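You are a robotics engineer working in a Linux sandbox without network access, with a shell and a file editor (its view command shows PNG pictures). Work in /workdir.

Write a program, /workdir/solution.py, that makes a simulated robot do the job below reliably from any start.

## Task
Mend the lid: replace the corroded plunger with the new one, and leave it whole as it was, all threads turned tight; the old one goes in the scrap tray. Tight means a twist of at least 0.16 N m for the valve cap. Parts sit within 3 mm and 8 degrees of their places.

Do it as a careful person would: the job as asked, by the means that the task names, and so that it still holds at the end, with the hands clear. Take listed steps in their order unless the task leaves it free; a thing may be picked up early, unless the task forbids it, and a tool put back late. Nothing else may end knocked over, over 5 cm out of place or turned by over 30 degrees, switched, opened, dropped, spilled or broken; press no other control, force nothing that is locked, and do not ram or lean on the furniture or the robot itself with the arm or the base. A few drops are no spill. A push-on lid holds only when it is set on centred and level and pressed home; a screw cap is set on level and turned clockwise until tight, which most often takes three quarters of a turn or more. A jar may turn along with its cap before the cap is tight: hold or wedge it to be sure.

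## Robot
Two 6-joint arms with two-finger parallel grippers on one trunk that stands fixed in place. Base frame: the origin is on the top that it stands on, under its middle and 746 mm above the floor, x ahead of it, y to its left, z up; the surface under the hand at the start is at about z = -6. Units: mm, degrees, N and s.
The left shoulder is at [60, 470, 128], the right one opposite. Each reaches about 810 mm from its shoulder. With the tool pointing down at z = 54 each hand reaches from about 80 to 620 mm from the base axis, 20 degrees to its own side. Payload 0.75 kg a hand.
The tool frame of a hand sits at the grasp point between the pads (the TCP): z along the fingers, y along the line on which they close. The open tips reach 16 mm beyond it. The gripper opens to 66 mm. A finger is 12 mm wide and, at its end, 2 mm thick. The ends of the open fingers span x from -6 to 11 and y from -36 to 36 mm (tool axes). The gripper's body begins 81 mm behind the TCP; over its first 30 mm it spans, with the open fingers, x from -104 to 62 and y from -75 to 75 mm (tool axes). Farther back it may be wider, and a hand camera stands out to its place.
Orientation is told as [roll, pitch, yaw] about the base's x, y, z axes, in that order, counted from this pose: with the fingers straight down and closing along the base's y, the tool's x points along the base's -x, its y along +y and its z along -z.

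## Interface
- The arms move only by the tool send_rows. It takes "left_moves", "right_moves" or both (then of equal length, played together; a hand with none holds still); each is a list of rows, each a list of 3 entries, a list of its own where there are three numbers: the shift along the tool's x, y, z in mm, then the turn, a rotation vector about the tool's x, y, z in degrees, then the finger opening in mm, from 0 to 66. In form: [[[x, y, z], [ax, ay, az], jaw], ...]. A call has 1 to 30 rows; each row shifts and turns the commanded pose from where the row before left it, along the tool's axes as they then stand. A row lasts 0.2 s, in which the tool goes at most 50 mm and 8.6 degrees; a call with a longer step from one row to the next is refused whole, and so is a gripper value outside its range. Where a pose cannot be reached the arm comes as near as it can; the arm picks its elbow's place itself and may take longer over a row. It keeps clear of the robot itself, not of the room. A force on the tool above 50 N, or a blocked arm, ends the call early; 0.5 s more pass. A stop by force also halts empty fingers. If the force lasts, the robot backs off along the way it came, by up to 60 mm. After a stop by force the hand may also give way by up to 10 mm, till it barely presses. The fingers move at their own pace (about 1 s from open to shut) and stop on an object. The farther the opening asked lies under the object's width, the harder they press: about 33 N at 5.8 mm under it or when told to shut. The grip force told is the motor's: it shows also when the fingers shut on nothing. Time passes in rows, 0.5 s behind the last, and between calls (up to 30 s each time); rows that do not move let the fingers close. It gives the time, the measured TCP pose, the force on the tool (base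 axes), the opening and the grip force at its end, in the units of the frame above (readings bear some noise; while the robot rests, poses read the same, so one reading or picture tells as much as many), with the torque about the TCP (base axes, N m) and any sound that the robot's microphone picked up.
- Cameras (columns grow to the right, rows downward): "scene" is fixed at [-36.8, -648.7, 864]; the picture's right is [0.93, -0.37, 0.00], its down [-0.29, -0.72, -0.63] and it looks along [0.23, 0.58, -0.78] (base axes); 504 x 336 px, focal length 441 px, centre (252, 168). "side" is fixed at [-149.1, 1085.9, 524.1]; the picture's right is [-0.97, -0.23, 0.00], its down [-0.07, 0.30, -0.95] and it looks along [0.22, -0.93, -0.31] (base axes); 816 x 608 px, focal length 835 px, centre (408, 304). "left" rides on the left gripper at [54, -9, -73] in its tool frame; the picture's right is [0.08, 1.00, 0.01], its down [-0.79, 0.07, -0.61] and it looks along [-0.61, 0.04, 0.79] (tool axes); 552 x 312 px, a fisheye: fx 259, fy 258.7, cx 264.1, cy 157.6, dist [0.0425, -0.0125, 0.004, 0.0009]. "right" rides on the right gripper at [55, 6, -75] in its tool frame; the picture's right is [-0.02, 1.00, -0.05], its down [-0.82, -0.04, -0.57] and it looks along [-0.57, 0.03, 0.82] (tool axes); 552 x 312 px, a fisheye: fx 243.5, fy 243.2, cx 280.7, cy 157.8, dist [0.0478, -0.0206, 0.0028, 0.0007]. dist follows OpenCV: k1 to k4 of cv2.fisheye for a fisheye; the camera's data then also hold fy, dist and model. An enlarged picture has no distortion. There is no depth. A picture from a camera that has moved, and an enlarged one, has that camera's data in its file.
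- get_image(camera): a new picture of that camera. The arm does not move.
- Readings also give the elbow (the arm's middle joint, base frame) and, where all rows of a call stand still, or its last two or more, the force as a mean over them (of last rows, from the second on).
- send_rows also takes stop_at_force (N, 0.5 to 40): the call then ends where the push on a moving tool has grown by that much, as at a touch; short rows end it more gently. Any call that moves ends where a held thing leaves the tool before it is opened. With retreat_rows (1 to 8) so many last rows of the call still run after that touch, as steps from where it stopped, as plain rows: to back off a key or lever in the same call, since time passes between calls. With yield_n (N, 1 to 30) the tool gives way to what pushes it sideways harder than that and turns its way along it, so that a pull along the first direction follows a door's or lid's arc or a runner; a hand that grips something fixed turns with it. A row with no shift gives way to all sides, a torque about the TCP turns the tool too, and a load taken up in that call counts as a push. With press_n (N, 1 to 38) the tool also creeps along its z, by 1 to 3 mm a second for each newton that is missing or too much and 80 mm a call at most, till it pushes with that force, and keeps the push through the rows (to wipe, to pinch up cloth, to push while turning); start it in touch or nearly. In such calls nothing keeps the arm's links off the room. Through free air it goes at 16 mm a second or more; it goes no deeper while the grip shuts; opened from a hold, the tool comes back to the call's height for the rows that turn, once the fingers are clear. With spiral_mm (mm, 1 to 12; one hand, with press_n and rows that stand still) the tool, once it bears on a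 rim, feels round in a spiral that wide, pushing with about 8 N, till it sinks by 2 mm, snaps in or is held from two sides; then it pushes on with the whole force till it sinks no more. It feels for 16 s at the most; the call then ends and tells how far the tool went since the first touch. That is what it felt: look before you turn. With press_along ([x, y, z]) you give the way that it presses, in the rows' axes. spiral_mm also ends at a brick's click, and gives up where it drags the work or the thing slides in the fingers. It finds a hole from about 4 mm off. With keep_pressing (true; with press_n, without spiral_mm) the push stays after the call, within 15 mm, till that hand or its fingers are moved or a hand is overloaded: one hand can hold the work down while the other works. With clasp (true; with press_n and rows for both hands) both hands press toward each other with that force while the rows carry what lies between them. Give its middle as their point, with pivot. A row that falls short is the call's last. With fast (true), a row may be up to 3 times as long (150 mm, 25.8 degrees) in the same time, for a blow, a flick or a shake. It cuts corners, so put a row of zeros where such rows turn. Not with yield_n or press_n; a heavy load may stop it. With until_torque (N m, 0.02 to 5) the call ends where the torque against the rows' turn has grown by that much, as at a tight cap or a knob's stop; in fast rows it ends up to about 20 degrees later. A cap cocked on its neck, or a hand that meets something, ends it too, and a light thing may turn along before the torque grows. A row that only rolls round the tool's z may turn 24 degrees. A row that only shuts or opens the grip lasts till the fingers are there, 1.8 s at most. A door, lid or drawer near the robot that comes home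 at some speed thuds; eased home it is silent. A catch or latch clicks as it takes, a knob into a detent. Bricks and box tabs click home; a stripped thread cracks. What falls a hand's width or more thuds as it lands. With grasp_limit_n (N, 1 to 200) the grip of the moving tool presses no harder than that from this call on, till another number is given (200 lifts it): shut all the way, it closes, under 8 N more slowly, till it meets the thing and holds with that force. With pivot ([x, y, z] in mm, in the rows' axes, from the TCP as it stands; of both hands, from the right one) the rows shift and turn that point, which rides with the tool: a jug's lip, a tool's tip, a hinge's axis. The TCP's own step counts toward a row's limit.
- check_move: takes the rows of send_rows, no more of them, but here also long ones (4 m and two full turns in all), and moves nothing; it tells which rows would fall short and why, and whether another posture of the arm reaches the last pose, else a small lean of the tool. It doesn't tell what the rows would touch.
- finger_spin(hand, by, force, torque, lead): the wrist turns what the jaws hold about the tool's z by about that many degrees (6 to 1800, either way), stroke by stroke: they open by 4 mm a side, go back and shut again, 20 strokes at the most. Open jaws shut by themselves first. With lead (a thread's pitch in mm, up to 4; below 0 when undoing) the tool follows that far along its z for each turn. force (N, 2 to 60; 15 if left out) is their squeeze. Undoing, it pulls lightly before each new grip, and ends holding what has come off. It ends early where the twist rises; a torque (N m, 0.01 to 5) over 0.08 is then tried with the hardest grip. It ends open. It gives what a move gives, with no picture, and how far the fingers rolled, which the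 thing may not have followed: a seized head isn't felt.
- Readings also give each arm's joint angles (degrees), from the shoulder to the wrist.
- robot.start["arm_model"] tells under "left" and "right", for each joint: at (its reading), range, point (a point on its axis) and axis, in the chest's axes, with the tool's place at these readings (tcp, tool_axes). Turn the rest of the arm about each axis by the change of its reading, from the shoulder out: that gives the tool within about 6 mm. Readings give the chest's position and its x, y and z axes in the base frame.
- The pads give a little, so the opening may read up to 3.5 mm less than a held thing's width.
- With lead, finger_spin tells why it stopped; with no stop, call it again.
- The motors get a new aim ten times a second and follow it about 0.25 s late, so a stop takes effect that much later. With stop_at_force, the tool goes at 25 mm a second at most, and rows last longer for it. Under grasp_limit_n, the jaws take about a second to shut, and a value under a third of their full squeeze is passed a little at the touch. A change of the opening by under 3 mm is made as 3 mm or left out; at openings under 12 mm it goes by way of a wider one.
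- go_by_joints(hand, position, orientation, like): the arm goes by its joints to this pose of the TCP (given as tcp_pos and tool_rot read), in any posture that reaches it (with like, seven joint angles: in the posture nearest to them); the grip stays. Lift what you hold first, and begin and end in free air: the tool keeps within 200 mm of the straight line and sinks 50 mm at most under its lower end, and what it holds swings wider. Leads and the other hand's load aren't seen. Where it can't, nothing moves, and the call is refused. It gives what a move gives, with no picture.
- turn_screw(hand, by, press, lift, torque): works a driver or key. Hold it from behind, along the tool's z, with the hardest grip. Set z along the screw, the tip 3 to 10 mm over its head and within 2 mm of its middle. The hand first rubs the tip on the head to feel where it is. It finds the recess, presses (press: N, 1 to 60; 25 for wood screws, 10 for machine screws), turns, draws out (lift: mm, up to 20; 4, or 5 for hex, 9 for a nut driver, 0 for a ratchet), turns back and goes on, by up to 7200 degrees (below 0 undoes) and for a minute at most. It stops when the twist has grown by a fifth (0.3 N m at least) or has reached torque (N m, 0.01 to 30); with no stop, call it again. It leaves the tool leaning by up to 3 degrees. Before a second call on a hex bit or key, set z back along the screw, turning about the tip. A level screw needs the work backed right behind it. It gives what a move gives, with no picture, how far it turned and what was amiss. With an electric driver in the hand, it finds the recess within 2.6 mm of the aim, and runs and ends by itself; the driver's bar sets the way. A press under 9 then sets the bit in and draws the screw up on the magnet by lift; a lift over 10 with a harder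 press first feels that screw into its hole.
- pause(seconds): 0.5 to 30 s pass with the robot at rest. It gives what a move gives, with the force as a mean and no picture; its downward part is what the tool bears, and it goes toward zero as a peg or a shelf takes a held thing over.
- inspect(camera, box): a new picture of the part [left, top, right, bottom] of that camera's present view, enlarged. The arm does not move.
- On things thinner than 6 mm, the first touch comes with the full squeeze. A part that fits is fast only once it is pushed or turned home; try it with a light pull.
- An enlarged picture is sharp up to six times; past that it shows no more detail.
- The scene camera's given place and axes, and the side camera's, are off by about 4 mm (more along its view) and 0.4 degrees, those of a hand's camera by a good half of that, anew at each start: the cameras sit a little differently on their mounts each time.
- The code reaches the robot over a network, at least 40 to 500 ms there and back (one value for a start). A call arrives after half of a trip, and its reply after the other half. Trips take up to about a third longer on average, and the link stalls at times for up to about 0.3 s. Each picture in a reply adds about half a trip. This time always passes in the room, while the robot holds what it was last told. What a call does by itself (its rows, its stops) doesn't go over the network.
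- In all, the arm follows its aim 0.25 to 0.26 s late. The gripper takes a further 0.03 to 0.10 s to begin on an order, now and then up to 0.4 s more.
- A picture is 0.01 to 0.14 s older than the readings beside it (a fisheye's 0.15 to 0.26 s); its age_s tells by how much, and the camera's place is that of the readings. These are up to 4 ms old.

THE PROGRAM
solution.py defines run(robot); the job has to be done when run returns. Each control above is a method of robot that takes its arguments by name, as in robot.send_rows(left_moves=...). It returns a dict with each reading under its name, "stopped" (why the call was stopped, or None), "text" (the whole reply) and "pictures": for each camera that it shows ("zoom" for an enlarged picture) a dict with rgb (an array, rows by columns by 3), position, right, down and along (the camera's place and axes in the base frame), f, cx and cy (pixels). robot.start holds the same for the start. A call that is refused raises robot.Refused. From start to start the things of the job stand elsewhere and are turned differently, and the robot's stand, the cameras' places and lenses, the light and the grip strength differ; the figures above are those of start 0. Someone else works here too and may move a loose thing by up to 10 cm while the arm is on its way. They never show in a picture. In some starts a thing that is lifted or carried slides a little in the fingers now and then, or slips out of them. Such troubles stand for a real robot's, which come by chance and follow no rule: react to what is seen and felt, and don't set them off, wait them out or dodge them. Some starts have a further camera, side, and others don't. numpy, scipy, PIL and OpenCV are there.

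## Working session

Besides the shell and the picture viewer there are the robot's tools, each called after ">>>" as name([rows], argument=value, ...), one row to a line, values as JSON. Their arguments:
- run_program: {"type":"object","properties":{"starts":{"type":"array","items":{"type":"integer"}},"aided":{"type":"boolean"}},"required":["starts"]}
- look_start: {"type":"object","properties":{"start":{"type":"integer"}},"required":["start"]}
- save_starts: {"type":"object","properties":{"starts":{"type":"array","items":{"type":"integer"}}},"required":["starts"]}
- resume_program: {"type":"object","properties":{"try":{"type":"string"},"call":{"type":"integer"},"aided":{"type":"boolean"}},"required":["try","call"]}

Start 0 reads:
time: 0.0
left_tcp_pos: [287.4, 3.4, 202.3]
left_tool_rot: [1.3, 0.7, -0.4]
left_contact_force: [-0.4, -0.2, 0.8]
left_moment: [-0.04, -0.02, 0.0]
left_gripper_width: 65.9
left_grasp_force: 0.1
left_joint angles: [64.0, 38.8, 0.0, 36.3, 0.1, 106.4, 63.6]
left_elbow: [163.0, 259.0, 324.9]
right_tcp_pos: [352.0, -440.2, 332.9]
right_tool_rot: [-0.1, 1.0, 0.1]
right_contact_force: [-0.1, -0.7, 0.2]
right_moment: [0.0, 0.04, -0.06]
right_gripper_width: 65.9
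right_grasp_force: 0.1
right_joint angles: [5.9, -8.6, 0.0, 79.4, 0.0, 110.3, 5.7]
right_elbow: [74.0, -469.0, 434.1]
chest position: [-0.1, -0.2, 128.0]
chest axes: [[1.0, 0.0002, 0.0], [-0.0002, 1.0, 0.0], [0.0, 0.0, 1.0]]
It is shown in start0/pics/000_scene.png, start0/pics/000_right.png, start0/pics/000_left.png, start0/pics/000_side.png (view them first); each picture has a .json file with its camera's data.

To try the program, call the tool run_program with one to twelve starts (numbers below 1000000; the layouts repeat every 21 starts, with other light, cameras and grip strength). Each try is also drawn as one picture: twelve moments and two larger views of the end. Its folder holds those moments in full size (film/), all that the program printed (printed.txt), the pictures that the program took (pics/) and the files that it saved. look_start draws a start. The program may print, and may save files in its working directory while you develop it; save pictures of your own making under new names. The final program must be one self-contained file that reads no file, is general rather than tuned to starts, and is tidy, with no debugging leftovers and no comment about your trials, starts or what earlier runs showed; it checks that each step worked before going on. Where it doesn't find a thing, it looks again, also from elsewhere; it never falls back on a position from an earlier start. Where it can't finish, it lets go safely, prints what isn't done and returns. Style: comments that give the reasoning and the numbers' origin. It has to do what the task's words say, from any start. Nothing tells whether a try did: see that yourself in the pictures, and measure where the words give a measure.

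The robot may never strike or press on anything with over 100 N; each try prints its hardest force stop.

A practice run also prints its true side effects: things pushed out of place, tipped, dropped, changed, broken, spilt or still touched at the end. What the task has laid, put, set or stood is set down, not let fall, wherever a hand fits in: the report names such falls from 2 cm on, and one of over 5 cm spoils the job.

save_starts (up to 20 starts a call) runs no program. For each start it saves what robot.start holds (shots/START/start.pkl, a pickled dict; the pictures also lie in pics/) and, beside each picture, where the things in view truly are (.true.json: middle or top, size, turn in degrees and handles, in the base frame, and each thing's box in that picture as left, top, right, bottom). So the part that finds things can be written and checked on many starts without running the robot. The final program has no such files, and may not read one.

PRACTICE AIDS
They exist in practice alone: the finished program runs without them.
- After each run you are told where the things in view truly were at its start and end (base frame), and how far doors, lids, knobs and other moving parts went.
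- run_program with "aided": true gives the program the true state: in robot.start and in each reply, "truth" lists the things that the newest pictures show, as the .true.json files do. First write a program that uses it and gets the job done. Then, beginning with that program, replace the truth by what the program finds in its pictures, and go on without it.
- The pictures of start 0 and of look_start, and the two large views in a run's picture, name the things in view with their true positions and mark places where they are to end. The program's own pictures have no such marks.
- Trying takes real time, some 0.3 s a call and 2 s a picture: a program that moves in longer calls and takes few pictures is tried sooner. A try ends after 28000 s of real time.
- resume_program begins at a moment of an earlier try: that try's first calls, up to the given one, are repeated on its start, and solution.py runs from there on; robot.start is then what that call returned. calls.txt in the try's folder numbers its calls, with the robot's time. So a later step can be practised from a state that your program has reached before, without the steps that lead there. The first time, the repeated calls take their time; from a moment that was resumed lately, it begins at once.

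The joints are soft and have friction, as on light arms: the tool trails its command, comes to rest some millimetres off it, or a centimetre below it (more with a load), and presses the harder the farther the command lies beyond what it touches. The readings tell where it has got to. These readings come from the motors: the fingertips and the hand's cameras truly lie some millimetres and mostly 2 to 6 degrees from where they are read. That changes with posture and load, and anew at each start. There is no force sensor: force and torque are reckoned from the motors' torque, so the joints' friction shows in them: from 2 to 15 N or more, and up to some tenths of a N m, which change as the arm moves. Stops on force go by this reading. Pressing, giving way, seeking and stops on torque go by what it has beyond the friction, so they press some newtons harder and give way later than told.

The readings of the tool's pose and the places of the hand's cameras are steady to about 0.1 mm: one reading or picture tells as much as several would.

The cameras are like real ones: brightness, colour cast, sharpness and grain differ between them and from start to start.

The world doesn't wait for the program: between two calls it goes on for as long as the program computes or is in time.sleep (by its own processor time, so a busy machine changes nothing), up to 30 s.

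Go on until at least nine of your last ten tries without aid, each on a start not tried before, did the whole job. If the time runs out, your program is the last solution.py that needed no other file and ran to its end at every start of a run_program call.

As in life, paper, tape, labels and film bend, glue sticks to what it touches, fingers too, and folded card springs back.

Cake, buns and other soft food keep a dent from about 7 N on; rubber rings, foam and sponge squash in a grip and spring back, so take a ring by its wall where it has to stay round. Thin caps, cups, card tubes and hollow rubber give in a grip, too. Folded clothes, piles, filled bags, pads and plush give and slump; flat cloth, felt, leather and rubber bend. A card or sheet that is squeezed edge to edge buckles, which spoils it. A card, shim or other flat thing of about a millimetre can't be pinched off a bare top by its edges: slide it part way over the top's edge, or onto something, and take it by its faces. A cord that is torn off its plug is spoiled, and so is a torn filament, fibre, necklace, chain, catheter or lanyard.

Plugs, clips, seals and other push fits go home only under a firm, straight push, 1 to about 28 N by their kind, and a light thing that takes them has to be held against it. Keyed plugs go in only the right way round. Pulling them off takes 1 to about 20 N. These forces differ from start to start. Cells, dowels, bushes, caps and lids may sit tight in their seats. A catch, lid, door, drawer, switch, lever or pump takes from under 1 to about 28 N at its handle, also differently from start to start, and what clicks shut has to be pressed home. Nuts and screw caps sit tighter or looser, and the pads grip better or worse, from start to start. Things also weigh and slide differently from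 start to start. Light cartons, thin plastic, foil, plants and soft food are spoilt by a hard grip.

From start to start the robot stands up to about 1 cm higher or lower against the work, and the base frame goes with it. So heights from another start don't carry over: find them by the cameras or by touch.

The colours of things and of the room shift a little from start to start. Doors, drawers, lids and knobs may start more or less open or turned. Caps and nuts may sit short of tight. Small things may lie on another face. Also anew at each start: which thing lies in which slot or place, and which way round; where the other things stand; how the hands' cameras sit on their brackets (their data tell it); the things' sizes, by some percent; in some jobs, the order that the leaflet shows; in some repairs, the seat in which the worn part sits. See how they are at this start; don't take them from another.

```bash
cd /workdir; ls -laR . | head -50; cat start0/pics/*.json
```

```text
.:
total 16
drwxr-xr-x  4 agent agent 4096 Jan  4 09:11 .
drwxr-xr-x 22 root  root  4096 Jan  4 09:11 ..
drwxr-xr-x  2 agent agent 4096 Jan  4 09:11 pics
drwxr-xr-x  3 agent agent 4096 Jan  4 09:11 start0

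./pics:
total 8
drwxr-xr-x 2 agent agent 4096 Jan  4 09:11 .
drwxr-xr-x 4 agent agent 4096 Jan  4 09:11 ..

./start0:
total 12
drwxr-xr-x 3 agent agent 4096 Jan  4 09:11 .
drwxr-xr-x 4 agent agent 4096 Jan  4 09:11 ..
drwxr-xr-x 2 agent agent 4096 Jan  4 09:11 pics

./start0/pics:
total 1416
drwxr-xr-x 2 agent agent   4096 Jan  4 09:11 .
drwxr-xr-x 3 agent agent   4096 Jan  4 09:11 ..
-rw-r--r-- 1 agent agent    269 Jan  1  1970 000_left.json
-rw-r--r-- 1 agent agent 216101 Jan  1  1970 000_left.png
-rw-r--r-- 1 agent agent    272 Jan  1  1970 000_right.json
-rw-r--r-- 1 agent agent 229873 Jan  1  1970 000_right.png
-rw-r--r-- 1 agent agent    196 Jan  1  1970 000_scene.json
-rw-r--r-- 1 agent agent 245419 Jan  1  1970 000_scene.png
-rw-r--r-- 1 agent agent    196 Jan  1  1970 000_side.json
-rw-r--r-- 1 agent agent 726772 Jan  1  1970 000_side.png
{"position": [234.3, -5.2, 275.5], "right": [-0.0751, 0.9971, 0.0111], "down": [0.7938, 0.0531, 0.6057], "along": [0.6034, 0.0543, -0.7956], "f": 259.0, "cx": 264.1, "cy": 157.6, "fy": 258.7, "dist": [0.0425, -0.0125, 0.004, 0.0009], "model": "fisheye", "age_s": 0.235}{"position": [298.0, -434.6, 408.5], "right": [0.0191, 0.9989, 0.0427], "down": [0.8304, -0.0397, 0.5558], "along": [0.5569, 0.0249, -0.8303], "f": 243.5, "cx": 280.7, "cy": 157.8, "fy": 243.2, "dist": [0.0478, -0.0206, 0.0028, 0.0007], "model": "fisheye", "age_s": 0.239}{"position": [-36.8, -648.7, 864.0], "right": [0.9304, -0.3665, 0.0], "down": [-0.2855, -0.7246, -0.6272], "along": [0.2299, 0.5836, -0.7788], "f": 440.9, "cx": 252.0, "cy": 168.0, "age_s": 0.039}{"position": [-149.1, 1085.9, 524.1], "right": [-0.9733, -0.2294, 0.0], "down": [-0.0714, 0.3028, -0.9504], "along": [0.218, -0.925, -0.3111], "f": 835.2, "cx": 408.0, "cy": 304.0, "age_s": 0.038}
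```

View /workdir/start0/pics/000_scene.png

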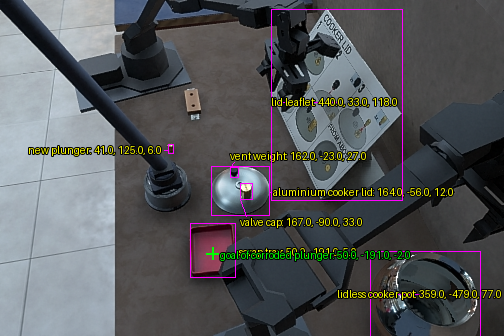

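View /workdir/start0/pics/000_right.png

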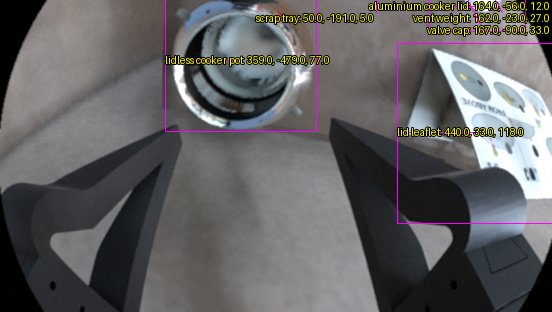

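View /workdir/start0/pics/000_left.png

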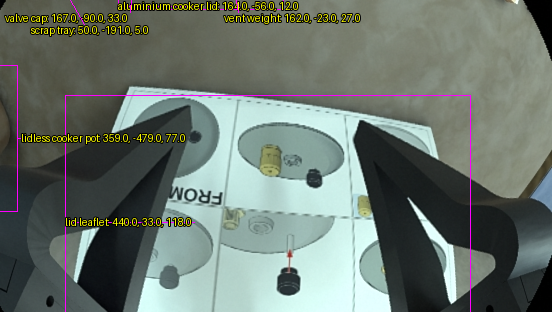

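View /workdir/start0/pics/000_side.png

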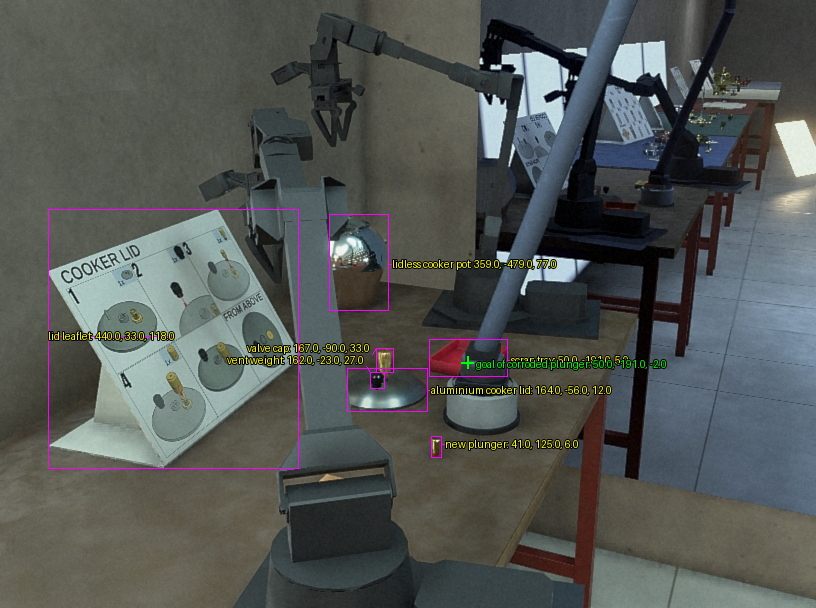

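>>> save_starts(starts=[0,1,2,3,4,5,6,7,8,9,10,11,12,13,14,15,16,17,18,19])

```text
shots/0: start.pkl, pics/000_scene.true.json, pics/000_right.true.json, pics/000_left.true.json, pics/000_side.true.json
shots/1: start.pkl, pics/000_scene.true.json, pics/000_right.true.json, pics/000_left.true.json, pics/000_side.true.json
shots/2: start.pkl, pics/000_scene.true.json, pics/000_right.true.json, pics/000_left.true.json, pics/000_side.true.json
shots/3: start.pkl, pics/000_scene.true.json, pics/000_right.true.json, pics/000_left.true.json, pics/000_side.true.json
shots/4: start.pkl, pics/000_scene.true.json, pics/000_right.true.json, pics/000_left.true.json, pics/000_side.true.json
shots/5: start.pkl, pics/000_scene.true.json, pics/000_right.true.json, pics/000_left.true.json, pics/000_side.true.json
shots/6: start.pkl, pics/000_scene.true.json, pics/000_right.true.json, pics/000_left.true.json, pics/000_side.true.json
shots/7: start.pkl, pics/000_scene.true.json, pics/000_right.true.json, pics/000_left.true.json, pics/000_side.true.json
shots/8: start.pkl, pics/000_scene.true.json, pics/000_right.true.json, pics/000_left.true.json, pics/000_side.true.json
shots/9: start.pkl, pics/000_scene.true.json, pics/000_right.true.json, pics/000_left.true.json, pics/000_side.true.json
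shots/10: start.pkl, pics/000_scene.true.json, pics/000_right.true.json, pics/000_left.true.json, pics/000_side.true.json
shots/11: start.pkl, pics/000_scene.true.json, pics/000_right.true.json, pics/000_left.true.json, pics/000_side.true.json
shots/12: start.pkl, pics/000_scene.true.json, pics/000_right.true.json, pics/000_left.true.json, pics/000_side.true.json
shots/13: start.pkl, pics/000_scene.true.json, pics/000_right.true.json, pics/000_left.true.json, pics/000_side.true.json
shots/14: start.pkl, pics/000_scene.true.json, pics/000_right.true.json, pics/000_left.true.json, pics/000_side.true.json
shots/15: start.pkl, pics/000_scene.true.json, pics/000_right.true.json, pics/000_left.true.json, pics/000_side.true.json
shots/16: start.pkl, pics/000_scene.true.json, pics/000_right.true.json, pics/000_left.true.json, pics/000_side.true.json
shots/17: start.pkl, pics/000_scene.true.json, pics/000_right.true.json, pics/000_left.true.json, pics/000_side.true.json
shots/18: start.pkl, pics/000_scene.true.json, pics/000_right.true.json, pics/000_left.true.json, pics/000_side.true.json
start 19: the simulator could not run this start; take another
```

```bash
cd /workdir; ls shots shots/0 shots/0/pics; cat shots/0/pics/*scene.true.json; nproc; free -g; python3 -V; pip list 2>/dev/null
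```

```text
shots:
0
1
10
11
12
13
14
15
16
17
18
2
3
4
5
6
7
8
9

shots/0:
pics
start.pkl

shots/0/pics:
000_left.json
000_left.png
000_left.true.json
000_right.json
000_right.png
000_right.true.json
000_scene.json
000_scene.png
000_scene.true.json
000_side.json
000_side.png
000_side.true.json
{"time_s": 0.0, "things": [{"name": "aluminium cooker lid", "centre": [164.0, -56.0, 12.0], "size": [141.0, 141.0, 38.0], "yaw": -86.0, "tilt": 0, "foot_top_z": [-6.0, 31.0], "box": [211, 166, 269, 215]}, {"name": "vent weight", "centre": [162.0, -23.0, 27.0], "size": [21.0, 21.0, 20.0], "yaw": -86.0, "tilt": 0, "foot_top_z": [17.0, 37.0], "box": [230, 167, 238, 177]}, {"name": "new plunger", "centre": [41.0, 125.0, 6.0], "size": [13.0, 13.0, 25.0], "yaw": -52.0, "tilt": 0, "foot_top_z": [-6.0, 19.0], "box": [168, 144, 173, 153]}, {"name": "valve cap", "centre": [167.0, -90.0, 33.0], "size": [26.0, 26.0, 31.0], "yaw": -86.0, "tilt": 0, "foot_top_z": [17.0, 48.0], "box": [240, 183, 252, 199]}, {"name": "scrap", "top": [50.0, -191.0, -2.0], "size": [106.0, 90.0], "yaw": -105.0}, {"name": "lid leaflet", "centre": [440.0, 33.0, 118.0], "size": [393.0, 180.0, 248.0], "yaw": -95.0, "tilt": 0, "foot_top_z": [-6.0, 242.0], "box": [271, 9, 402, 200]}, {"name": "lidless cooker pot", "centre": [359.0, -479.0, 77.0], "size": [207.0, 187.0, 167.0], "yaw": -134.0, "tilt": 0, "foot_top_z": [-6.0, 161.0], "box": [370, 251, 480, 336]}, {"name": "scrap tray", "centre": [50.0, -191.0, 5.0], "size": [112.0, 97.0, 22.0], "yaw": -105.0, "tilt": 0, "foot_top_z": [-6.0, 16.0], "box": [190, 223, 235, 277]}]}2
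               total        used        free      shared  buff/cache   available
Mem:               3           0           3           0           0           3
Swap:              0           0           0
Python 3.13.15
```

```bash
cd /workdir; python3 -c "
import pickle,json,glob,numpy as np
s=pickle.load(open('shots/0/start.pkl','rb'))
for k,v in s.items():
    if k=='pictures':
        for c,p in v.items(): print(c,{a:(b if a!='rgb' else b.shape) for a,b in p.items()})
    else: print(k,':',v)
"; python3 -c "
import cv2,scipy,numpy,PIL;print(cv2.__version__,scipy.__version__,numpy.__version__,PIL.__version__)"; python3 -c "import torch"; python3 -c "import sklearn"; python3 -c "import matplotlib"; which gcc g++ cc
```

```text
stopped : None
text : time: 0.0
left_tcp_pos: [287.4, 3.4, 202.3]
left_tool_rot: [1.3, 0.7, -0.4]
left_contact_force: [-0.4, -0.2, 0.8]
left_moment: [-0.04, -0.02, 0.0]
left_gripper_width: 65.9
left_grasp_force: 0.1
left_joint angles: [64.0, 38.8, 0.0, 36.3, 0.1, 106.4, 63.6]
left_elbow: [163.0, 259.0, 324.9]
right_tcp_pos: [352.0, -440.2, 332.9]
right_tool_rot: [-0.1, 1.0, 0.1]
right_contact_force: [-0.1, -0.7, 0.2]
right_moment: [0.0, 0.04, -0.06]
right_gripper_width: 65.9
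right_grasp_force: 0.1
right_joint angles: [5.9, -8.6, 0.0, 79.4, 0.0, 110.3, 5.7]
right_elbow: [74.0, -469.0, 434.1]
chest position: [-0.1, -0.2, 128.0]
chest axes: [[1.0, 0.0002, 0.0], [-0.0002, 1.0, 0.0], [0.0, 0.0, 1.0]]
time : 0.0
left_tcp_pos : [287.4, 3.4, 202.3]
left_tool_rot : [1.3, 0.7, -0.4]
left_contact_force : [-0.4, -0.2, 0.8]
left_moment : [-0.04, -0.02, 0.0]
left_gripper_width : 65.9
left_grasp_force : 0.1
left_joint angles : [64.0, 38.8, 0.0, 36.3, 0.1, 106.4, 63.6]
left_elbow : [163.0, 259.0, 324.9]
right_tcp_pos : [352.0, -440.2, 332.9]
right_tool_rot : [-0.1, 1.0, 0.1]
right_contact_force : [-0.1, -0.7, 0.2]
right_moment : [0.0, 0.04, -0.06]
right_gripper_width : 65.9
right_grasp_force : 0.1
right_joint angles : [5.9, -8.6, 0.0, 79.4, 0.0, 110.3, 5.7]
right_elbow : [74.0, -469.0, 434.1]
chest position : [-0.1, -0.2, 128.0]
chest axes : [[1.0, 0.0002, 0.0], [-0.0002, 1.0, 0.0], [0.0, 0.0, 1.0]]
scene {'position': array([ -36.8, -648.7,  864. ]), 'right': array([ 0.9304, -0.3665,  0.    ]), 'down': array([-0.2855, -0.7246, -0.6272]), 'along': array([ 0.2299,  0.5836, -0.7788]), 'f': 440.9, 'cx': 252.0, 'cy': 168.0, 'age_s': 0.039, 'rgb': (336, 504, 3)}
right {'position': array([ 298. , -434.6,  408.5]), 'right': array([0.0191, 0.9989, 0.0427]), 'down': array([ 0.8304, -0.0397,  0.5558]), 'along': array([ 0.5569,  0.0249, -0.8303]), 'f': 243.5, 'cx': 280.7, 'cy': 157.8, 'fy': 243.2, 'dist': array([ 0.0478, -0.0206,  0.0028,  0.0007]), 'model': 'fisheye', 'age_s': 0.239, 'rgb': (312, 552, 3)}
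left {'position': array([234.3,  -5.2, 275.5]), 'right': array([-0.0751,  0.9971,  0.0111]), 'down': array([0.7938, 0.0531, 0.6057]), 'along': array([ 0.6034,  0.0543, -0.7956]), 'f': 259.0, 'cx': 264.1, 'cy': 157.6, 'fy': 258.7, 'dist': array([ 0.0425, -0.0125,  0.004 ,  0.0009]), 'model': 'fisheye', 'age_s': 0.235, 'rgb': (312, 552, 3)}
side {'position': array([-149.1, 1085.9,  524.1]), 'right': array([-0.9733, -0.2294,  0.    ]), 'down': array([-0.0714,  0.3028, -0.9504]), 'along': array([ 0.218 , -0.925 , -0.3111]), 'f': 835.2, 'cx': 408.0, 'cy': 304.0, 'age_s': 0.038, 'rgb': (608, 816, 3)}
arm_model : {'left': {'at': [64.02, 38.77, 0.01, 36.31, 0.07, 106.41, 63.55], 'range': [[-175.0, 175.0], [-104.0, 70.0], [0.0, 0.0], [2.0, 178.0], [-175.0, 175.0], [-105.0, 126.0], [-175.0, 175.0]], 'point': [[60.0, 470.0, -48.0], [60.0, 470.0, 0.0], [60.0, 470.0, 0.0], [162.6, 259.4, 196.7], [247.3, 85.7, 248.2], [289.6, -1.2, 273.9], [288.3, 1.2, 169.2]], 'axis': [[0.0, 0.0, -1.0], [0.8989, 0.4381, 0.0], [0.0, 0.0, 0.0], [0.8989, 0.4381, 0.0], [-0.4233, 0.8686, -0.2576], [0.8991, 0.4378, -0.0012], [0.0124, -0.0228, 0.9997]], 'slides': [False, False, False, False, False, False, False], 'tcp': [287.2, 3.4, 74.2], 'tool_axes': [[-0.9999, 0.0075, 0.0118], [0.0078, 0.9997, 0.0227], [-0.0116, 0.0228, -0.9997]]}, 'right': {'at': [5.85, -8.64, 0.0, 79.38, -0.04, 110.32, 5.73], 'range': [[-175.0, 175.0], [-104.0, 70.0], [0.0, 0.0], [2.0, 178.0], [-175.0, 175.0], [-105.0, 126.0], [-175.0, 175.0]], 'point': [[60.0, -470.0, -48.0], [60.0, -470.0, 0.0], [60.0, -470.0, 0.0], [73.7, -468.6, 305.6], [261.5, -449.3, 371.6], [355.5, -439.7, 404.6], [353.5, -440.0, 299.8]], 'axis': [[0.0, 0.0, 1.0], [-0.102, 0.9948, 0.0], [0.0, 0.0, 0.0], [-0.102, 0.9948, 0.0], [0.9391, 0.0963, 0.33], [-0.1018, 0.9948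, -0.0006], [-0.0183, -0.0025, -0.9998]], 'slides': [False, False, False, False, False, False, False], 'tcp': [351.9, -440.2, 204.9], 'tool_axes': [[-0.9998, -0.0011, 0.0175], [-0.0011, 1.0, -0.0024], [-0.0175, -0.0025, -0.9998]]}}
4.12.0 1.16.1 2.3.5 12.3.0Traceback (most recent call last):
  File "<string>", line 1, in <module>
    import torch
ModuleNotFoundError: No module named 'torch'
Traceback (most recent call last):
  File "<string>", line 1, in <module>
    import sklearn
ModuleNotFoundError: No module named 'sklearn'
Traceback (most recent call last):
  File "<string>", line 1, in <module>
    import matplotlib
ModuleNotFoundError: No module named 'matplotlib'
which: no gcc in (/usr/local/sbin:/usr/local/bin:/usr/sbin:/usr/bin:/sbin:/bin)
which: no g++ in (/usr/local/sbin:/usr/local/bin:/usr/sbin:/usr/bin:/sbin:/bin)
which: no cc in (/usr/local/sbin:/usr/local/bin:/usr/sbin:/usr/bin:/sbin:/bin)
```

```bash
cd /workdir; python3 -c "
import pickle,json,glob,numpy as np
for i in range(19):
    s=pickle.load(open(f'shots/{i}/start.pkl','rb'))
    th={}
    for f in glob.glob(f'shots/{i}/pics/*.true.json'):
        for t in json.load(open(f))['things']: th[t['name']]=t
    print('---',i,s['left_tcp_pos'],s['right_tcp_pos'],[(c,p['rgb'].shape[:2],np.round(p['position']).tolist(),p['f']) for c,p in s['pictures'].items() if c in('scene','side')])
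    for n,t in sorted(th.items()): print('   ',n,t.get('centre',t.get('top')),t['size'],t['yaw'],t.get('tilt'),t.get('foot_top_z'))
"
```

```text
--- 0 [287.4, 3.4, 202.3] [352.0, -440.2, 332.9] [('scene', (336, 504), [-37.0, -649.0, 864.0], 440.9), ('side', (608, 816), [-149.0, 1086.0, 524.0], 835.2)]
    aluminium cooker lid [164.0, -56.0, 12.0] [141.0, 141.0, 38.0] -86.0 0 [-6.0, 31.0]
    lid leaflet [440.0, 33.0, 118.0] [393.0, 180.0, 248.0] -95.0 0 [-6.0, 242.0]
    lidless cooker pot [359.0, -479.0, 77.0] [207.0, 187.0, 167.0] -134.0 0 [-6.0, 161.0]
    new plunger [41.0, 125.0, 6.0] [13.0, 13.0, 25.0] -52.0 0 [-6.0, 19.0]
    scrap [50.0, -191.0, -2.0] [106.0, 90.0] -105.0 None None
    scrap tray [50.0, -191.0, 5.0] [112.0, 97.0, 22.0] -105.0 0 [-6.0, 16.0]
    valve cap [167.0, -90.0, 33.0] [26.0, 26.0, 31.0] -86.0 0 [17.0, 48.0]
    vent weight [162.0, -23.0, 27.0] [21.0, 21.0, 20.0] -86.0 0 [17.0, 37.0]
--- 1 [335.8, 109.8, 232.7] [332.0, -114.2, 201.4] [('scene', (336, 504), [-258.0, -343.0, 785.0], 406.6), ('side', (608, 816), [-341.0, 967.0, 559.0], 835.2)]
    aluminium cooker lid [200.0, 57.0, 10.0] [140.0, 140.0, 37.0] -121.0 0 [-9.0, 29.0]
    lid leaflet [415.0, 24.0, 129.0] [435.0, 199.0, 275.0] -99.0 0 [-9.0, 266.0]
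    lidless cooker pot [346.0, -471.0, 71.0] [217.0, 196.0, 159.0] -99.0 0 [-9.0, 150.0]
    new plunger [126.0, -93.0, 4.0] [13.0, 13.0, 25.0] -31.0 0 [-9.0, 17.0]
    scrap [58.0, -186.0, -5.0] [109.0, 85.0] -109.0 None None
    scrap tray [58.0, -186.0, 3.0] [115.0, 91.0, 23.0] -109.0 0 [-9.0, 14.0]
    valve cap [182.0, 28.0, 30.0] [26.0, 26.0, 31.0] -121.0 0 [15.0, 46.0]
    vent weight [217.0, 86.0, 24.0] [21.0, 21.0, 20.0] -121.0 0 [15.0, 34.0]
--- 2 [398.9, 382.3, 240.9] [348.3, -41.3, 203.4] [('scene', (336, 504), [-255.0, -189.0, 861.0], 354.2), ('side', (608, 816), [-556.0, -353.0, 326.0], 835.2)]
    aluminium cooker lid [190.0, 63.0, 14.0] [154.0, 154.0, 41.0] -97.0 0 [-7.0, 35.0]
    lid leaflet [438.0, 39.0, 135.0] [447.0, 205.0, 282.0] -110.0 0 [-7.0, 276.0]
    lidless cooker pot [376.0, -412.0, 77.0] [210.0, 190.0, 168.0] -80.0 0 [-7.0, 161.0]
    new plunger [223.0, 215.0, 7.0] [14.0, 14.0, 28.0] -101.0 0 [-7.0, 21.0]
    scrap [67.0, -163.0, -3.0] [109.0, 90.0] -103.0 None None
    scrap tray [67.0, -163.0, 4.0] [115.0, 96.0, 21.0] -103.0 0 [-7.0, 14.0]
    valve cap [186.0, 26.0, 37.0] [29.0, 29.0, 34.0] 116.0 0 [20.0, 54.0]
    vent weight [195.0, 99.0, 30.0] [23.0, 23.0, 22.0] -97.0 0 [19.0, 41.0]
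--- 3 [340.8, 87.5, 203.1] [384.7, -224.7, 204.1] [('scene', (336, 504), [-283.0, 472.0, 570.0], 450.1), ('side', (608, 816), [-1062.0, 856.0, 451.0], 835.2)]
    aluminium cooker lid [145.0, -26.0, 12.0] [139.0, 139.0, 37.0] -73.0 0 [-7.0, 31.0]
    lid leaflet [426.0, 29.0, 129.0] [429.0, 197.0, 271.0] -76.0 0 [-7.0, 264.0]
    lidless cooker pot [475.0, -450.0, 75.0] [224.0, 202.0, 163.0] -24.0 0 [-7.0, 157.0]
    new plunger [91.0, 174.0, 6.0] [13.0, 13.0, 25.0] -53.0 0 [-7.0, 18.0]
    scrap [167.0, -206.0, -2.0] [111.0, 81.0] -85.0 None None
    scrap tray [167.0, -206.0, 5.0] [117.0, 87.0, 23.0] -85.0 0 [-7.0, 17.0]
    valve cap [155.0, -58.0, 32.0] [26.0, 26.0, 31.0] -73.0 0 [17.0, 47.0]
    vent weight [135.0, 6.0, 26.0] [20.0, 20.0, 19.0] -73.0 0 [17.0, 36.0]
--- 4 [342.8, 82.8, 238.4] [376.0, -306.3, 209.0] [('scene', (336, 504), [-248.0, -319.0, 812.0], 421.9), ('side', (608, 816), [-858.0, -552.0, 355.0], 835.2)]
    aluminium cooker lid [165.0, -47.0, 16.0] [144.0, 144.0, 38.0] -127.0 0 [-3.0, 36.0]
    lid leaflet [440.0, -62.0, 124.0] [403.0, 185.0, 255.0] -108.0 0 [-3.0, 252.0]
    lidless cooker pot [405.0, -527.0, 73.0] [214.0, 194.0, 152.0] -74.0 0 [-3.0, 149.0]
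    new plunger [145.0, 274.0, 10.0] [13.0, 13.0, 26.0] 168.0 0 [-3.0, 23.0]
    scrap [97.0, -249.0, 1.0] [107.0, 91.0] -96.0 None None
    scrap tray [97.0, -249.0, 8.0] [112.0, 97.0, 21.0] -96.0 0 [-3.0, 18.0]
    valve cap [144.0, -75.0, 37.0] [27.0, 27.0, 32.0] -65.0 0 [22.0, 53.0]
    vent weight [186.0, -20.0, 31.0] [21.0, 21.0, 20.0] -127.0 0 [21.0, 41.0]
--- 5 [334.9, 110.4, 232.7] [315.3, -156.6, 211.0] [('scene', (336, 504), [-579.0, -509.0, 889.0], 461.6), ('side', (608, 816), [-292.0, 541.0, 478.0], 742.5)]
    aluminium cooker lid [185.0, -20.0, 20.0] [162.0, 162.0, 43.0] -52.0 0 [-2.0, 42.0]
    lid leaflet [447.0, -33.0, 126.0] [404.0, 185.0, 255.0] -100.0 0 [-2.0, 254.0]
    lidless cooker pot [454.0, -377.0, 72.0] [205.0, 185.0, 148.0] -69.0 0 [-2.0, 146.0]
    new plunger [37.0, 203.0, 13.0] [15.0, 15.0, 29.0] 3.0 0 [-2.0, 27.0]
    scrap [137.0, -199.0, 3.0] [105.0, 82.0] -92.0 None None
    scrap tray [137.0, -199.0, 10.0] [111.0, 88.0, 23.0] -92.0 0 [-2.0, 22.0]
    valve cap [209.0, -51.0, 45.0] [30.0, 30.0, 36.0] -123.0 0 [27.0, 62.0]
    vent weight [162.0, 11.0, 37.0] [24.0, 24.0, 23.0] -52.0 0 [25.0, 48.0]
--- 6 [318.3, 271.5, 261.5] [348.3, -40.7, 209.6] [('scene', (336, 504), [-285.0, 480.0, 676.0], 461.0), ('side', (608, 816), [-306.0, -651.0, 417.0], 835.2)]
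    aluminium cooker lid [172.0, 63.0, 20.0] [153.0, 153.0, 41.0] -80.0 0 [0.0, 41.0]
    lid leaflet [420.0, 64.0, 133.0] [421.0, 193.0, 266.0] -88.0 0 [0.0, 265.0]
    lidless cooker pot [489.0, -282.0, 78.0] [222.0, 201.0, 157.0] -27.0 0 [0.0, 156.0]
    new plunger [34.0, 163.0, 13.0] [14.0, 14.0, 28.0] 103.0 0 [0.0, 27.0]
    scrap [156.0, -190.0, 4.0] [105.0, 85.0] -90.0 None None
    scrap tray [156.0, -190.0, 11.0] [111.0, 91.0, 22.0] -90.0 0 [0.0, 22.0]
    valve cap [179.0, 27.0, 43.0] [29.0, 29.0, 34.0] -172.0 0 [27.0, 60.0]
    vent weight [166.0, 100.0, 36.0] [22.0, 22.0, 21.0] -80.0 0 [25.0, 47.0]
--- 7 [359.2, 212.6, 211.3] [340.4, -85.3, 210.3] [('scene', (336, 504), [-285.0, 439.0, 709.0], 461.6), ('side', (608, 816), [-1010.0, 908.0, 708.0], 835.2)]
    aluminium cooker lid [164.0, 31.0, 21.0] [158.0, 158.0, 42.0] -114.0 0 [0.0, 42.0]
    lid leaflet [416.0, 195.0, 132.0] [419.0, 192.0, 265.0] -74.0 0 [0.0, 264.0]
    lidless cooker pot [475.0, -374.0, 74.0] [233.0, 211.0, 148.0] -51.0 0 [0.0, 148.0]
    new plunger [228.0, 222.0, 14.0] [15.0, 15.0, 28.0] -162.0 0 [0.0, 28.0]
    scrap [205.0, -185.0, 4.0] [118.0, 79.0] -83.0 None None
    scrap tray [205.0, -185.0, 10.0] [125.0, 84.0, 21.0] -83.0 0 [0.0, 21.0]
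    valve cap [148.0, -4.0, 44.0] [29.0, 29.0, 35.0] -114.0 0 [26.0, 61.0]
    vent weight [179.0, 65.0, 37.0] [23.0, 23.0, 22.0] -114.0 0 [26.0, 48.0]
--- 8 [395.2, 471.7, 249.5] [277.0, -404.3, 256.0] [('scene', (336, 504), [-35.0, -591.0, 869.0], 382.8), ('side', (608, 816), [-321.0, 775.0, 504.0], 679.5)]
    aluminium cooker lid [257.0, -102.0, 15.0] [154.0, 154.0, 41.0] -96.0 0 [-5.0, 36.0]
    lidless cooker pot [513.0, -392.0, 68.0] [222.0, 201.0, 145.0] -102.0 0 [-5.0, 140.0]
    new plunger [8.0, -142.0, 9.0] [14.0, 14.0, 28.0] -121.0 0 [-5.0, 23.0]
    scrap [185.0, -261.0, -1.0] [118.0, 79.0] -84.0 None None
    scrap tray [185.0, -261.0, 6.0] [124.0, 84.0, 21.0] -84.0 0 [-5.0, 16.0]
    valve cap [253.0, -139.0, 39.0] [29.0, 29.0, 34.0] 103.0 0 [22.0, 56.0]
    vent weight [261.0, -66.0, 31.0] [23.0, 23.0, 22.0] -96.0 0 [21.0, 42.0]
--- 9 [284.0, 308.2, 337.4] [394.7, -469.4, 201.6] [('scene', (336, 504), [-255.0, 460.0, 846.0], 364.2), ('side', (608, 816), [-545.0, 562.0, 330.0], 835.2)]
    aluminium cooker lid [132.0, 182.0, 18.0] [161.0, 161.0, 43.0] -69.0 0 [-4.0, 39.0]
    lid leaflet [387.0, 245.0, 137.0] [445.0, 204.0, 281.0] -76.0 0 [-4.0, 277.0]
    lidless cooker pot [494.0, -342.0, 76.0] [215.0, 194.0, 160.0] -125.0 0 [-4.0, 156.0]
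    new plunger [14.0, 322.0, 11.0] [15.0, 15.0, 29.0] 72.0 0 [-4.0, 25.0]
    scrap [217.0, 10.0, 0.0] [119.0, 90.0] -81.0 None None
    valve cap [146.0, 146.0, 41.0] [30.0, 30.0, 35.0] -69.0 0 [23.0, 59.0]
    vent weight [118.0, 218.0, 34.0] [24.0, 24.0, 23.0] -69.0 0 [23.0, 46.0]
--- 10 [286.8, -11.9, 208.0] [306.3, -285.8, 307.3] [('scene', (336, 504), [-250.0, -515.0, 780.0], 461.6), ('side', (608, 816), [-229.0, 547.0, 336.0], 835.2)]
    aluminium cooker lid [199.0, -66.0, 19.0] [144.0, 144.0, 38.0] -132.0 0 [-1.0, 38.0]
    lid leaflet [455.0, -88.0, 122.0] [389.0, 178.0, 246.0] -96.0 0 [-1.0, 245.0]
    lidless cooker pot [520.0, -485.0, 83.0] [209.0, 189.0, 168.0] -86.0 0 [-1.0, 167.0]
    new plunger [256.0, 59.0, 12.0] [13.0, 13.0, 26.0] 128.0 0 [-1.0, 25.0]
    scrap [133.0, -298.0, 4.0] [119.0, 85.0] -93.0 None None
    scrap tray [133.0, -298.0, 11.0] [125.0, 92.0, 23.0] -93.0 0 [-1.0, 23.0]
    valve cap [176.0, -92.0, 40.0] [27.0, 27.0, 32.0] 148.0 0 [25.0, 56.0]
    vent weight [222.0, -40.0, 33.0] [21.0, 21.0, 20.0] -132.0 0 [23.0, 43.0]
--- 11 [325.3, 138.2, 272.9] [263.8, -115.1, 204.0] [('scene', (336, 504), [-527.0, 613.0, 885.0], 461.6), ('side', (608, 816), [-987.0, 1010.0, 495.0], 835.2)]
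    aluminium cooker lid [213.0, 19.0, 13.0] [151.0, 151.0, 40.0] -136.0 0 [-7.0, 33.0]
    lid leaflet [502.0, 103.0, 127.0] [426.0, 195.0, 269.0] -83.0 0 [-7.0, 262.0]
    lidless cooker pot [486.0, -434.0, 70.0] [235.0, 213.0, 154.0] -91.0 0 [-7.0, 147.0]
    new plunger [115.0, 149.0, 6.0] [14.0, 14.0, 27.0] 97.0 0 [-7.0, 20.0]
    scrap [148.0, -198.0, -3.0] [108.0, 88.0] -96.0 None None
    scrap tray [148.0, -198.0, 4.0] [113.0, 95.0, 22.0] -96.0 0 [-7.0, 15.0]
    valve cap [187.0, -6.0, 35.0] [28.0, 28.0, 33.0] -8.0 0 [19.0, 52.0]
    vent weight [239.0, 44.0, 29.0] [22.0, 22.0, 21.0] -136.0 0 [18.0, 39.0]
--- 12 [395.6, 470.6, 269.9] [327.1, -410.4, 275.5] [('scene', (336, 504), [-325.0, 705.0, 667.0], 401.7), ('side', (608, 816), [158.0, 960.0, 392.0], 835.2)]
    aluminium cooker lid [125.0, -152.0, 16.0] [147.0, 147.0, 39.0] -85.0 0 [-3.0, 36.0]
    lid leaflet [483.0, -40.0, 134.0] [434.0, 199.0, 274.0] -87.0 0 [-3.0, 271.0]
    lidless cooker pot [506.0, -524.0, 77.0] [223.0, 202.0, 162.0] -69.0 0 [-3.0, 158.0]
    new plunger [108.0, 214.0, 12.0] [14.0, 14.0, 26.0] -92.0 0 [-1.0, 25.0]
    scrap [179.0, -324.0, 0.0] [112.0, 82.0] -94.0 None None
    scrap tray [179.0, -324.0, 7.0] [118.0, 88.0, 20.0] -94.0 0 [-3.0, 17.0]
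    valve cap [128.0, -188.0, 37.0] [27.0, 27.0, 32.0] -85.0 0 [21.0, 54.0]
    vent weight [122.0, -117.0, 31.0] [22.0, 22.0, 21.0] -85.0 0 [21.0, 42.0]
--- 13 [336.4, 446.4, 248.3] [286.7, 15.8, 200.4] [('scene', (336, 504), [-371.0, 490.0, 743.0], 461.6), ('side', (608, 816), [-381.0, -592.0, 302.0], 835.2)]
    aluminium cooker lid [179.0, 93.0, 11.0] [151.0, 151.0, 40.0] -38.0 0 [-9.0, 32.0]
    lid leaflet [457.0, 42.0, 119.0] [405.0, 186.0, 256.0] -81.0 0 [-9.0, 247.0]
    lidless cooker pot [469.0, -308.0, 75.0] [222.0, 201.0, 168.0] -104.0 0 [-9.0, 159.0]
    new plunger [85.0, 287.0, 5.0] [14.0, 14.0, 27.0] 2.0 0 [-9.0, 18.0]
    scrap [166.0, -203.0, -5.0] [122.0, 79.0] -92.0 None None
    scrap tray [166.0, -203.0, 1.0] [129.0, 85.0, 20.0] -92.0 0 [-9.0, 12.0]
    valve cap [208.0, 71.0, 33.0] [28.0, 28.0, 33.0] -38.0 0 [17.0, 50.0]
    vent weight [151.0, 115.0, 27.0] [22.0, 22.0, 21.0] -38.0 0 [16.0, 38.0]
--- 14 [290.0, 334.5, 270.3] [394.2, -469.2, 201.5] [('scene', (336, 504), [-335.0, 672.0, 1118.0], 461.6), ('side', (608, 816), [-322.0, 734.0, 346.0], 835.2)]
    aluminium cooker lid [164.0, 88.0, 16.0] [162.0, 162.0, 43.0] -169.0 0 [-5.0, 38.0]
    lid leaflet [436.0, 54.0, 135.0] [444.0, 203.0, 280.0] -93.0 0 [-5.0, 275.0]
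    lidless cooker pot [474.0, -339.0, 75.0] [221.0, 200.0, 160.0] -99.0 0 [-5.0, 155.0]
    new plunger [86.0, 285.0, 9.0] [15.0, 15.0, 29.0] -4.0 0 [-5.0, 24.0]
    scrap [131.0, -157.0, -1.0] [123.0, 83.0] -108.0 None None
    valve cap [126.0, 81.0, 40.0] [30.0, 30.0, 36.0] -79.0 0 [22.0, 58.0]
    vent weight [202.0, 95.0, 33.0] [24.0, 24.0, 23.0] -169.0 0 [21.0, 44.0]
--- 15 [347.7, 58.4, 234.0] [312.9, -278.7, 337.6] [('scene', (336, 504), [-123.0, 754.0, 920.0], 461.6), ('side', (608, 816), [-443.0, 1287.0, 626.0], 835.2)]
    aluminium cooker lid [214.0, -45.0, 18.0] [160.0, 160.0, 43.0] -93.0 0 [-4.0, 39.0]
    lid leaflet [418.0, -84.0, 122.0] [400.0, 183.0, 253.0] -105.0 0 [-4.0, 249.0]
    lidless cooker pot [396.0, -526.0, 75.0] [202.0, 183.0, 157.0] -59.0 0 [-4.0, 153.0]
    new plunger [101.0, 172.0, 11.0] [15.0, 15.0, 29.0] -45.0 0 [-4.0, 25.0]
    scrap [106.0, -254.0, 0.0] [120.0, 84.0] -90.0 None None
    scrap tray [106.0, -254.0, 7.0] [126.0, 90.0, 21.0] -90.0 0 [-4.0, 17.0]
    valve cap [212.0, -83.0, 42.0] [30.0, 30.0, 35.0] 104.0 0 [24.0, 59.0]
    vent weight [216.0, -6.0, 34.0] [24.0, 24.0, 22.0] -93.0 0 [23.0, 45.0]
--- 16 [317.1, 355.8, 334.0] [286.9, 8.9, 202.5] [('scene', (336, 504), [-277.0, -494.0, 589.0], 379.7), ('side', (608, 816), [528.0, 777.0, 369.0], 835.2)]
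    aluminium cooker lid [199.0, 105.0, 13.0] [154.0, 154.0, 41.0] -121.0 0 [-7.0, 34.0]
    lid leaflet [433.0, 138.0, 126.0] [424.0, 194.0, 268.0] -100.0 0 [-7.0, 260.0]
    lidless cooker pot [349.0, -325.0, 66.0] [203.0, 183.0, 147.0] -62.0 0 [-7.0, 140.0]
    new plunger [266.0, 307.0, 7.0] [14.0, 14.0, 28.0] -99.0 0 [-7.0, 20.0]
    scrap [67.0, -126.0, -4.0] [122.0, 78.0] -102.0 None None
    scrap tray [67.0, -126.0, 3.0] [128.0, 83.0, 21.0] -102.0 0 [-7.0, 13.0]
    valve cap [180.0, 73.0, 37.0] [29.0, 29.0, 34.0] -127.0 0 [20.0, 54.0]
    vent weight [218.0, 136.0, 29.0] [23.0, 23.0, 22.0] -121.0 0 [18.0, 40.0]
--- 17 [316.8, 157.1, 275.6] [327.5, -127.3, 201.8] [('scene', (336, 504), [-434.0, 410.0, 588.0], 461.6), ('side', (608, 816), [-1097.0, 915.0, 484.0], 835.2)]
    aluminium cooker lid [209.0, 17.0, 10.0] [146.0, 146.0, 39.0] -38.0 0 [-9.0, 30.0]
    lid leaflet [435.0, 173.0, 124.0] [421.0, 193.0, 266.0] -74.0 0 [-9.0, 257.0]
    lidless cooker pot [525.0, -375.0, 73.0] [220.0, 199.0, 165.0] -1.0 0 [-9.0, 156.0]
    new plunger [30.0, 105.0, 4.0] [14.0, 14.0, 26.0] -35.0 0 [-9.0, 17.0]
    scrap [169.0, -190.0, -5.0] [109.0, 83.0] -73.0 None None
    scrap tray [169.0, -190.0, 3.0] [115.0, 89.0, 23.0] -73.0 0 [-9.0, 14.0]
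    valve cap [236.0, -5.0, 31.0] [27.0, 27.0, 32.0] -38.0 0 [15.0, 48.0]
    vent weight [181.0, 38.0, 25.0] [21.0, 21.0, 20.0] -38.0 0 [15.0, 36.0]
--- 18 [328.9, 472.9, 268.6] [285.3, 6.0, 201.4] [('scene', (336, 504), [-145.0, 572.0, 906.0], 423.9), ('side', (608, 816), [-400.0, -633.0, 307.0], 835.2)]
    aluminium cooker lid [145.0, 98.0, 12.0] [145.0, 145.0, 39.0] -104.0 0 [-8.0, 31.0]
    lid leaflet [366.0, 78.0, 121.0] [409.0, 187.0, 258.0] -94.0 0 [-8.0, 251.0]
    lidless cooker pot [427.0, -386.0, 73.0] [211.0, 191.0, 161.0] -106.0 0 [-8.0, 153.0]
    new plunger [18.0, 136.0, 5.0] [14.0, 14.0, 26.0] 161.0 0 [-8.0, 18.0]
    scrap [91.0, -180.0, -4.0] [118.0, 86.0] -94.0 None None
    scrap tray [91.0, -180.0, 3.0] [124.0, 92.0, 22.0] -94.0 0 [-8.0, 14.0]
    valve cap [136.0, 65.0, 33.0] [27.0, 27.0, 32.0] 27.0 0 [17.0, 49.0]
    vent weight [153.0, 132.0, 27.0] [21.0, 21.0, 20.0] -104.0 0 [17.0, 37.0]
```

```bash
cd /workdir; mkdir -p dev; cat > dev/mont.py <<'E'
import cv2,numpy as np,sys
def mont(ims,cols,out,size=None,labels=None):
    if size is None: size=(max(i.shape[1] for i in ims),max(i.shape[0] for i in ims))
    t=[]
    for k,i in enumerate(ims):
        s=min(size[0]/i.shape[1],size[1]/i.shape[0])
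        j=cv2.resize(i,None,fx=s,fy=s,interpolation=cv2.INTER_CUBIC if s>1 else cv2.INTER_AREA) if s!=1 else i
        c=np.zeros((size[1],size[0],3),np.uint8); j=j[:size[1],:size[0]]; c[:j.shape[0],:j.shape[1]]=j
        if labels: cv2.putText(c,str(labels[k]),(3,14),0,0.5,(0,255,255),1)
        t.append(c)
    while len(t)%cols: t.append(t[0]*0)
    cv2.imwrite(out,np.vstack([np.hstack(t[k:k+cols]) for k in range(0,len(t),cols)]))
if __name__=='__main__':
    mont([cv2.imread(f) for f in sys.argv[3:]],int(sys.argv[2]),sys.argv[1],labels=[f[-28:] for f in sys.argv[3:]])
E
python3 dev/mont.py dev/a.png 3 shots/{0,1,2,3,4,5,6,7,8}/pics/000_scene.png;  python3 dev/mont.py dev/b.png 3 shots/{9,10,11,12,13,14,15,16,17,18}/pics/000_scene.png
```

```text
(no output)
```

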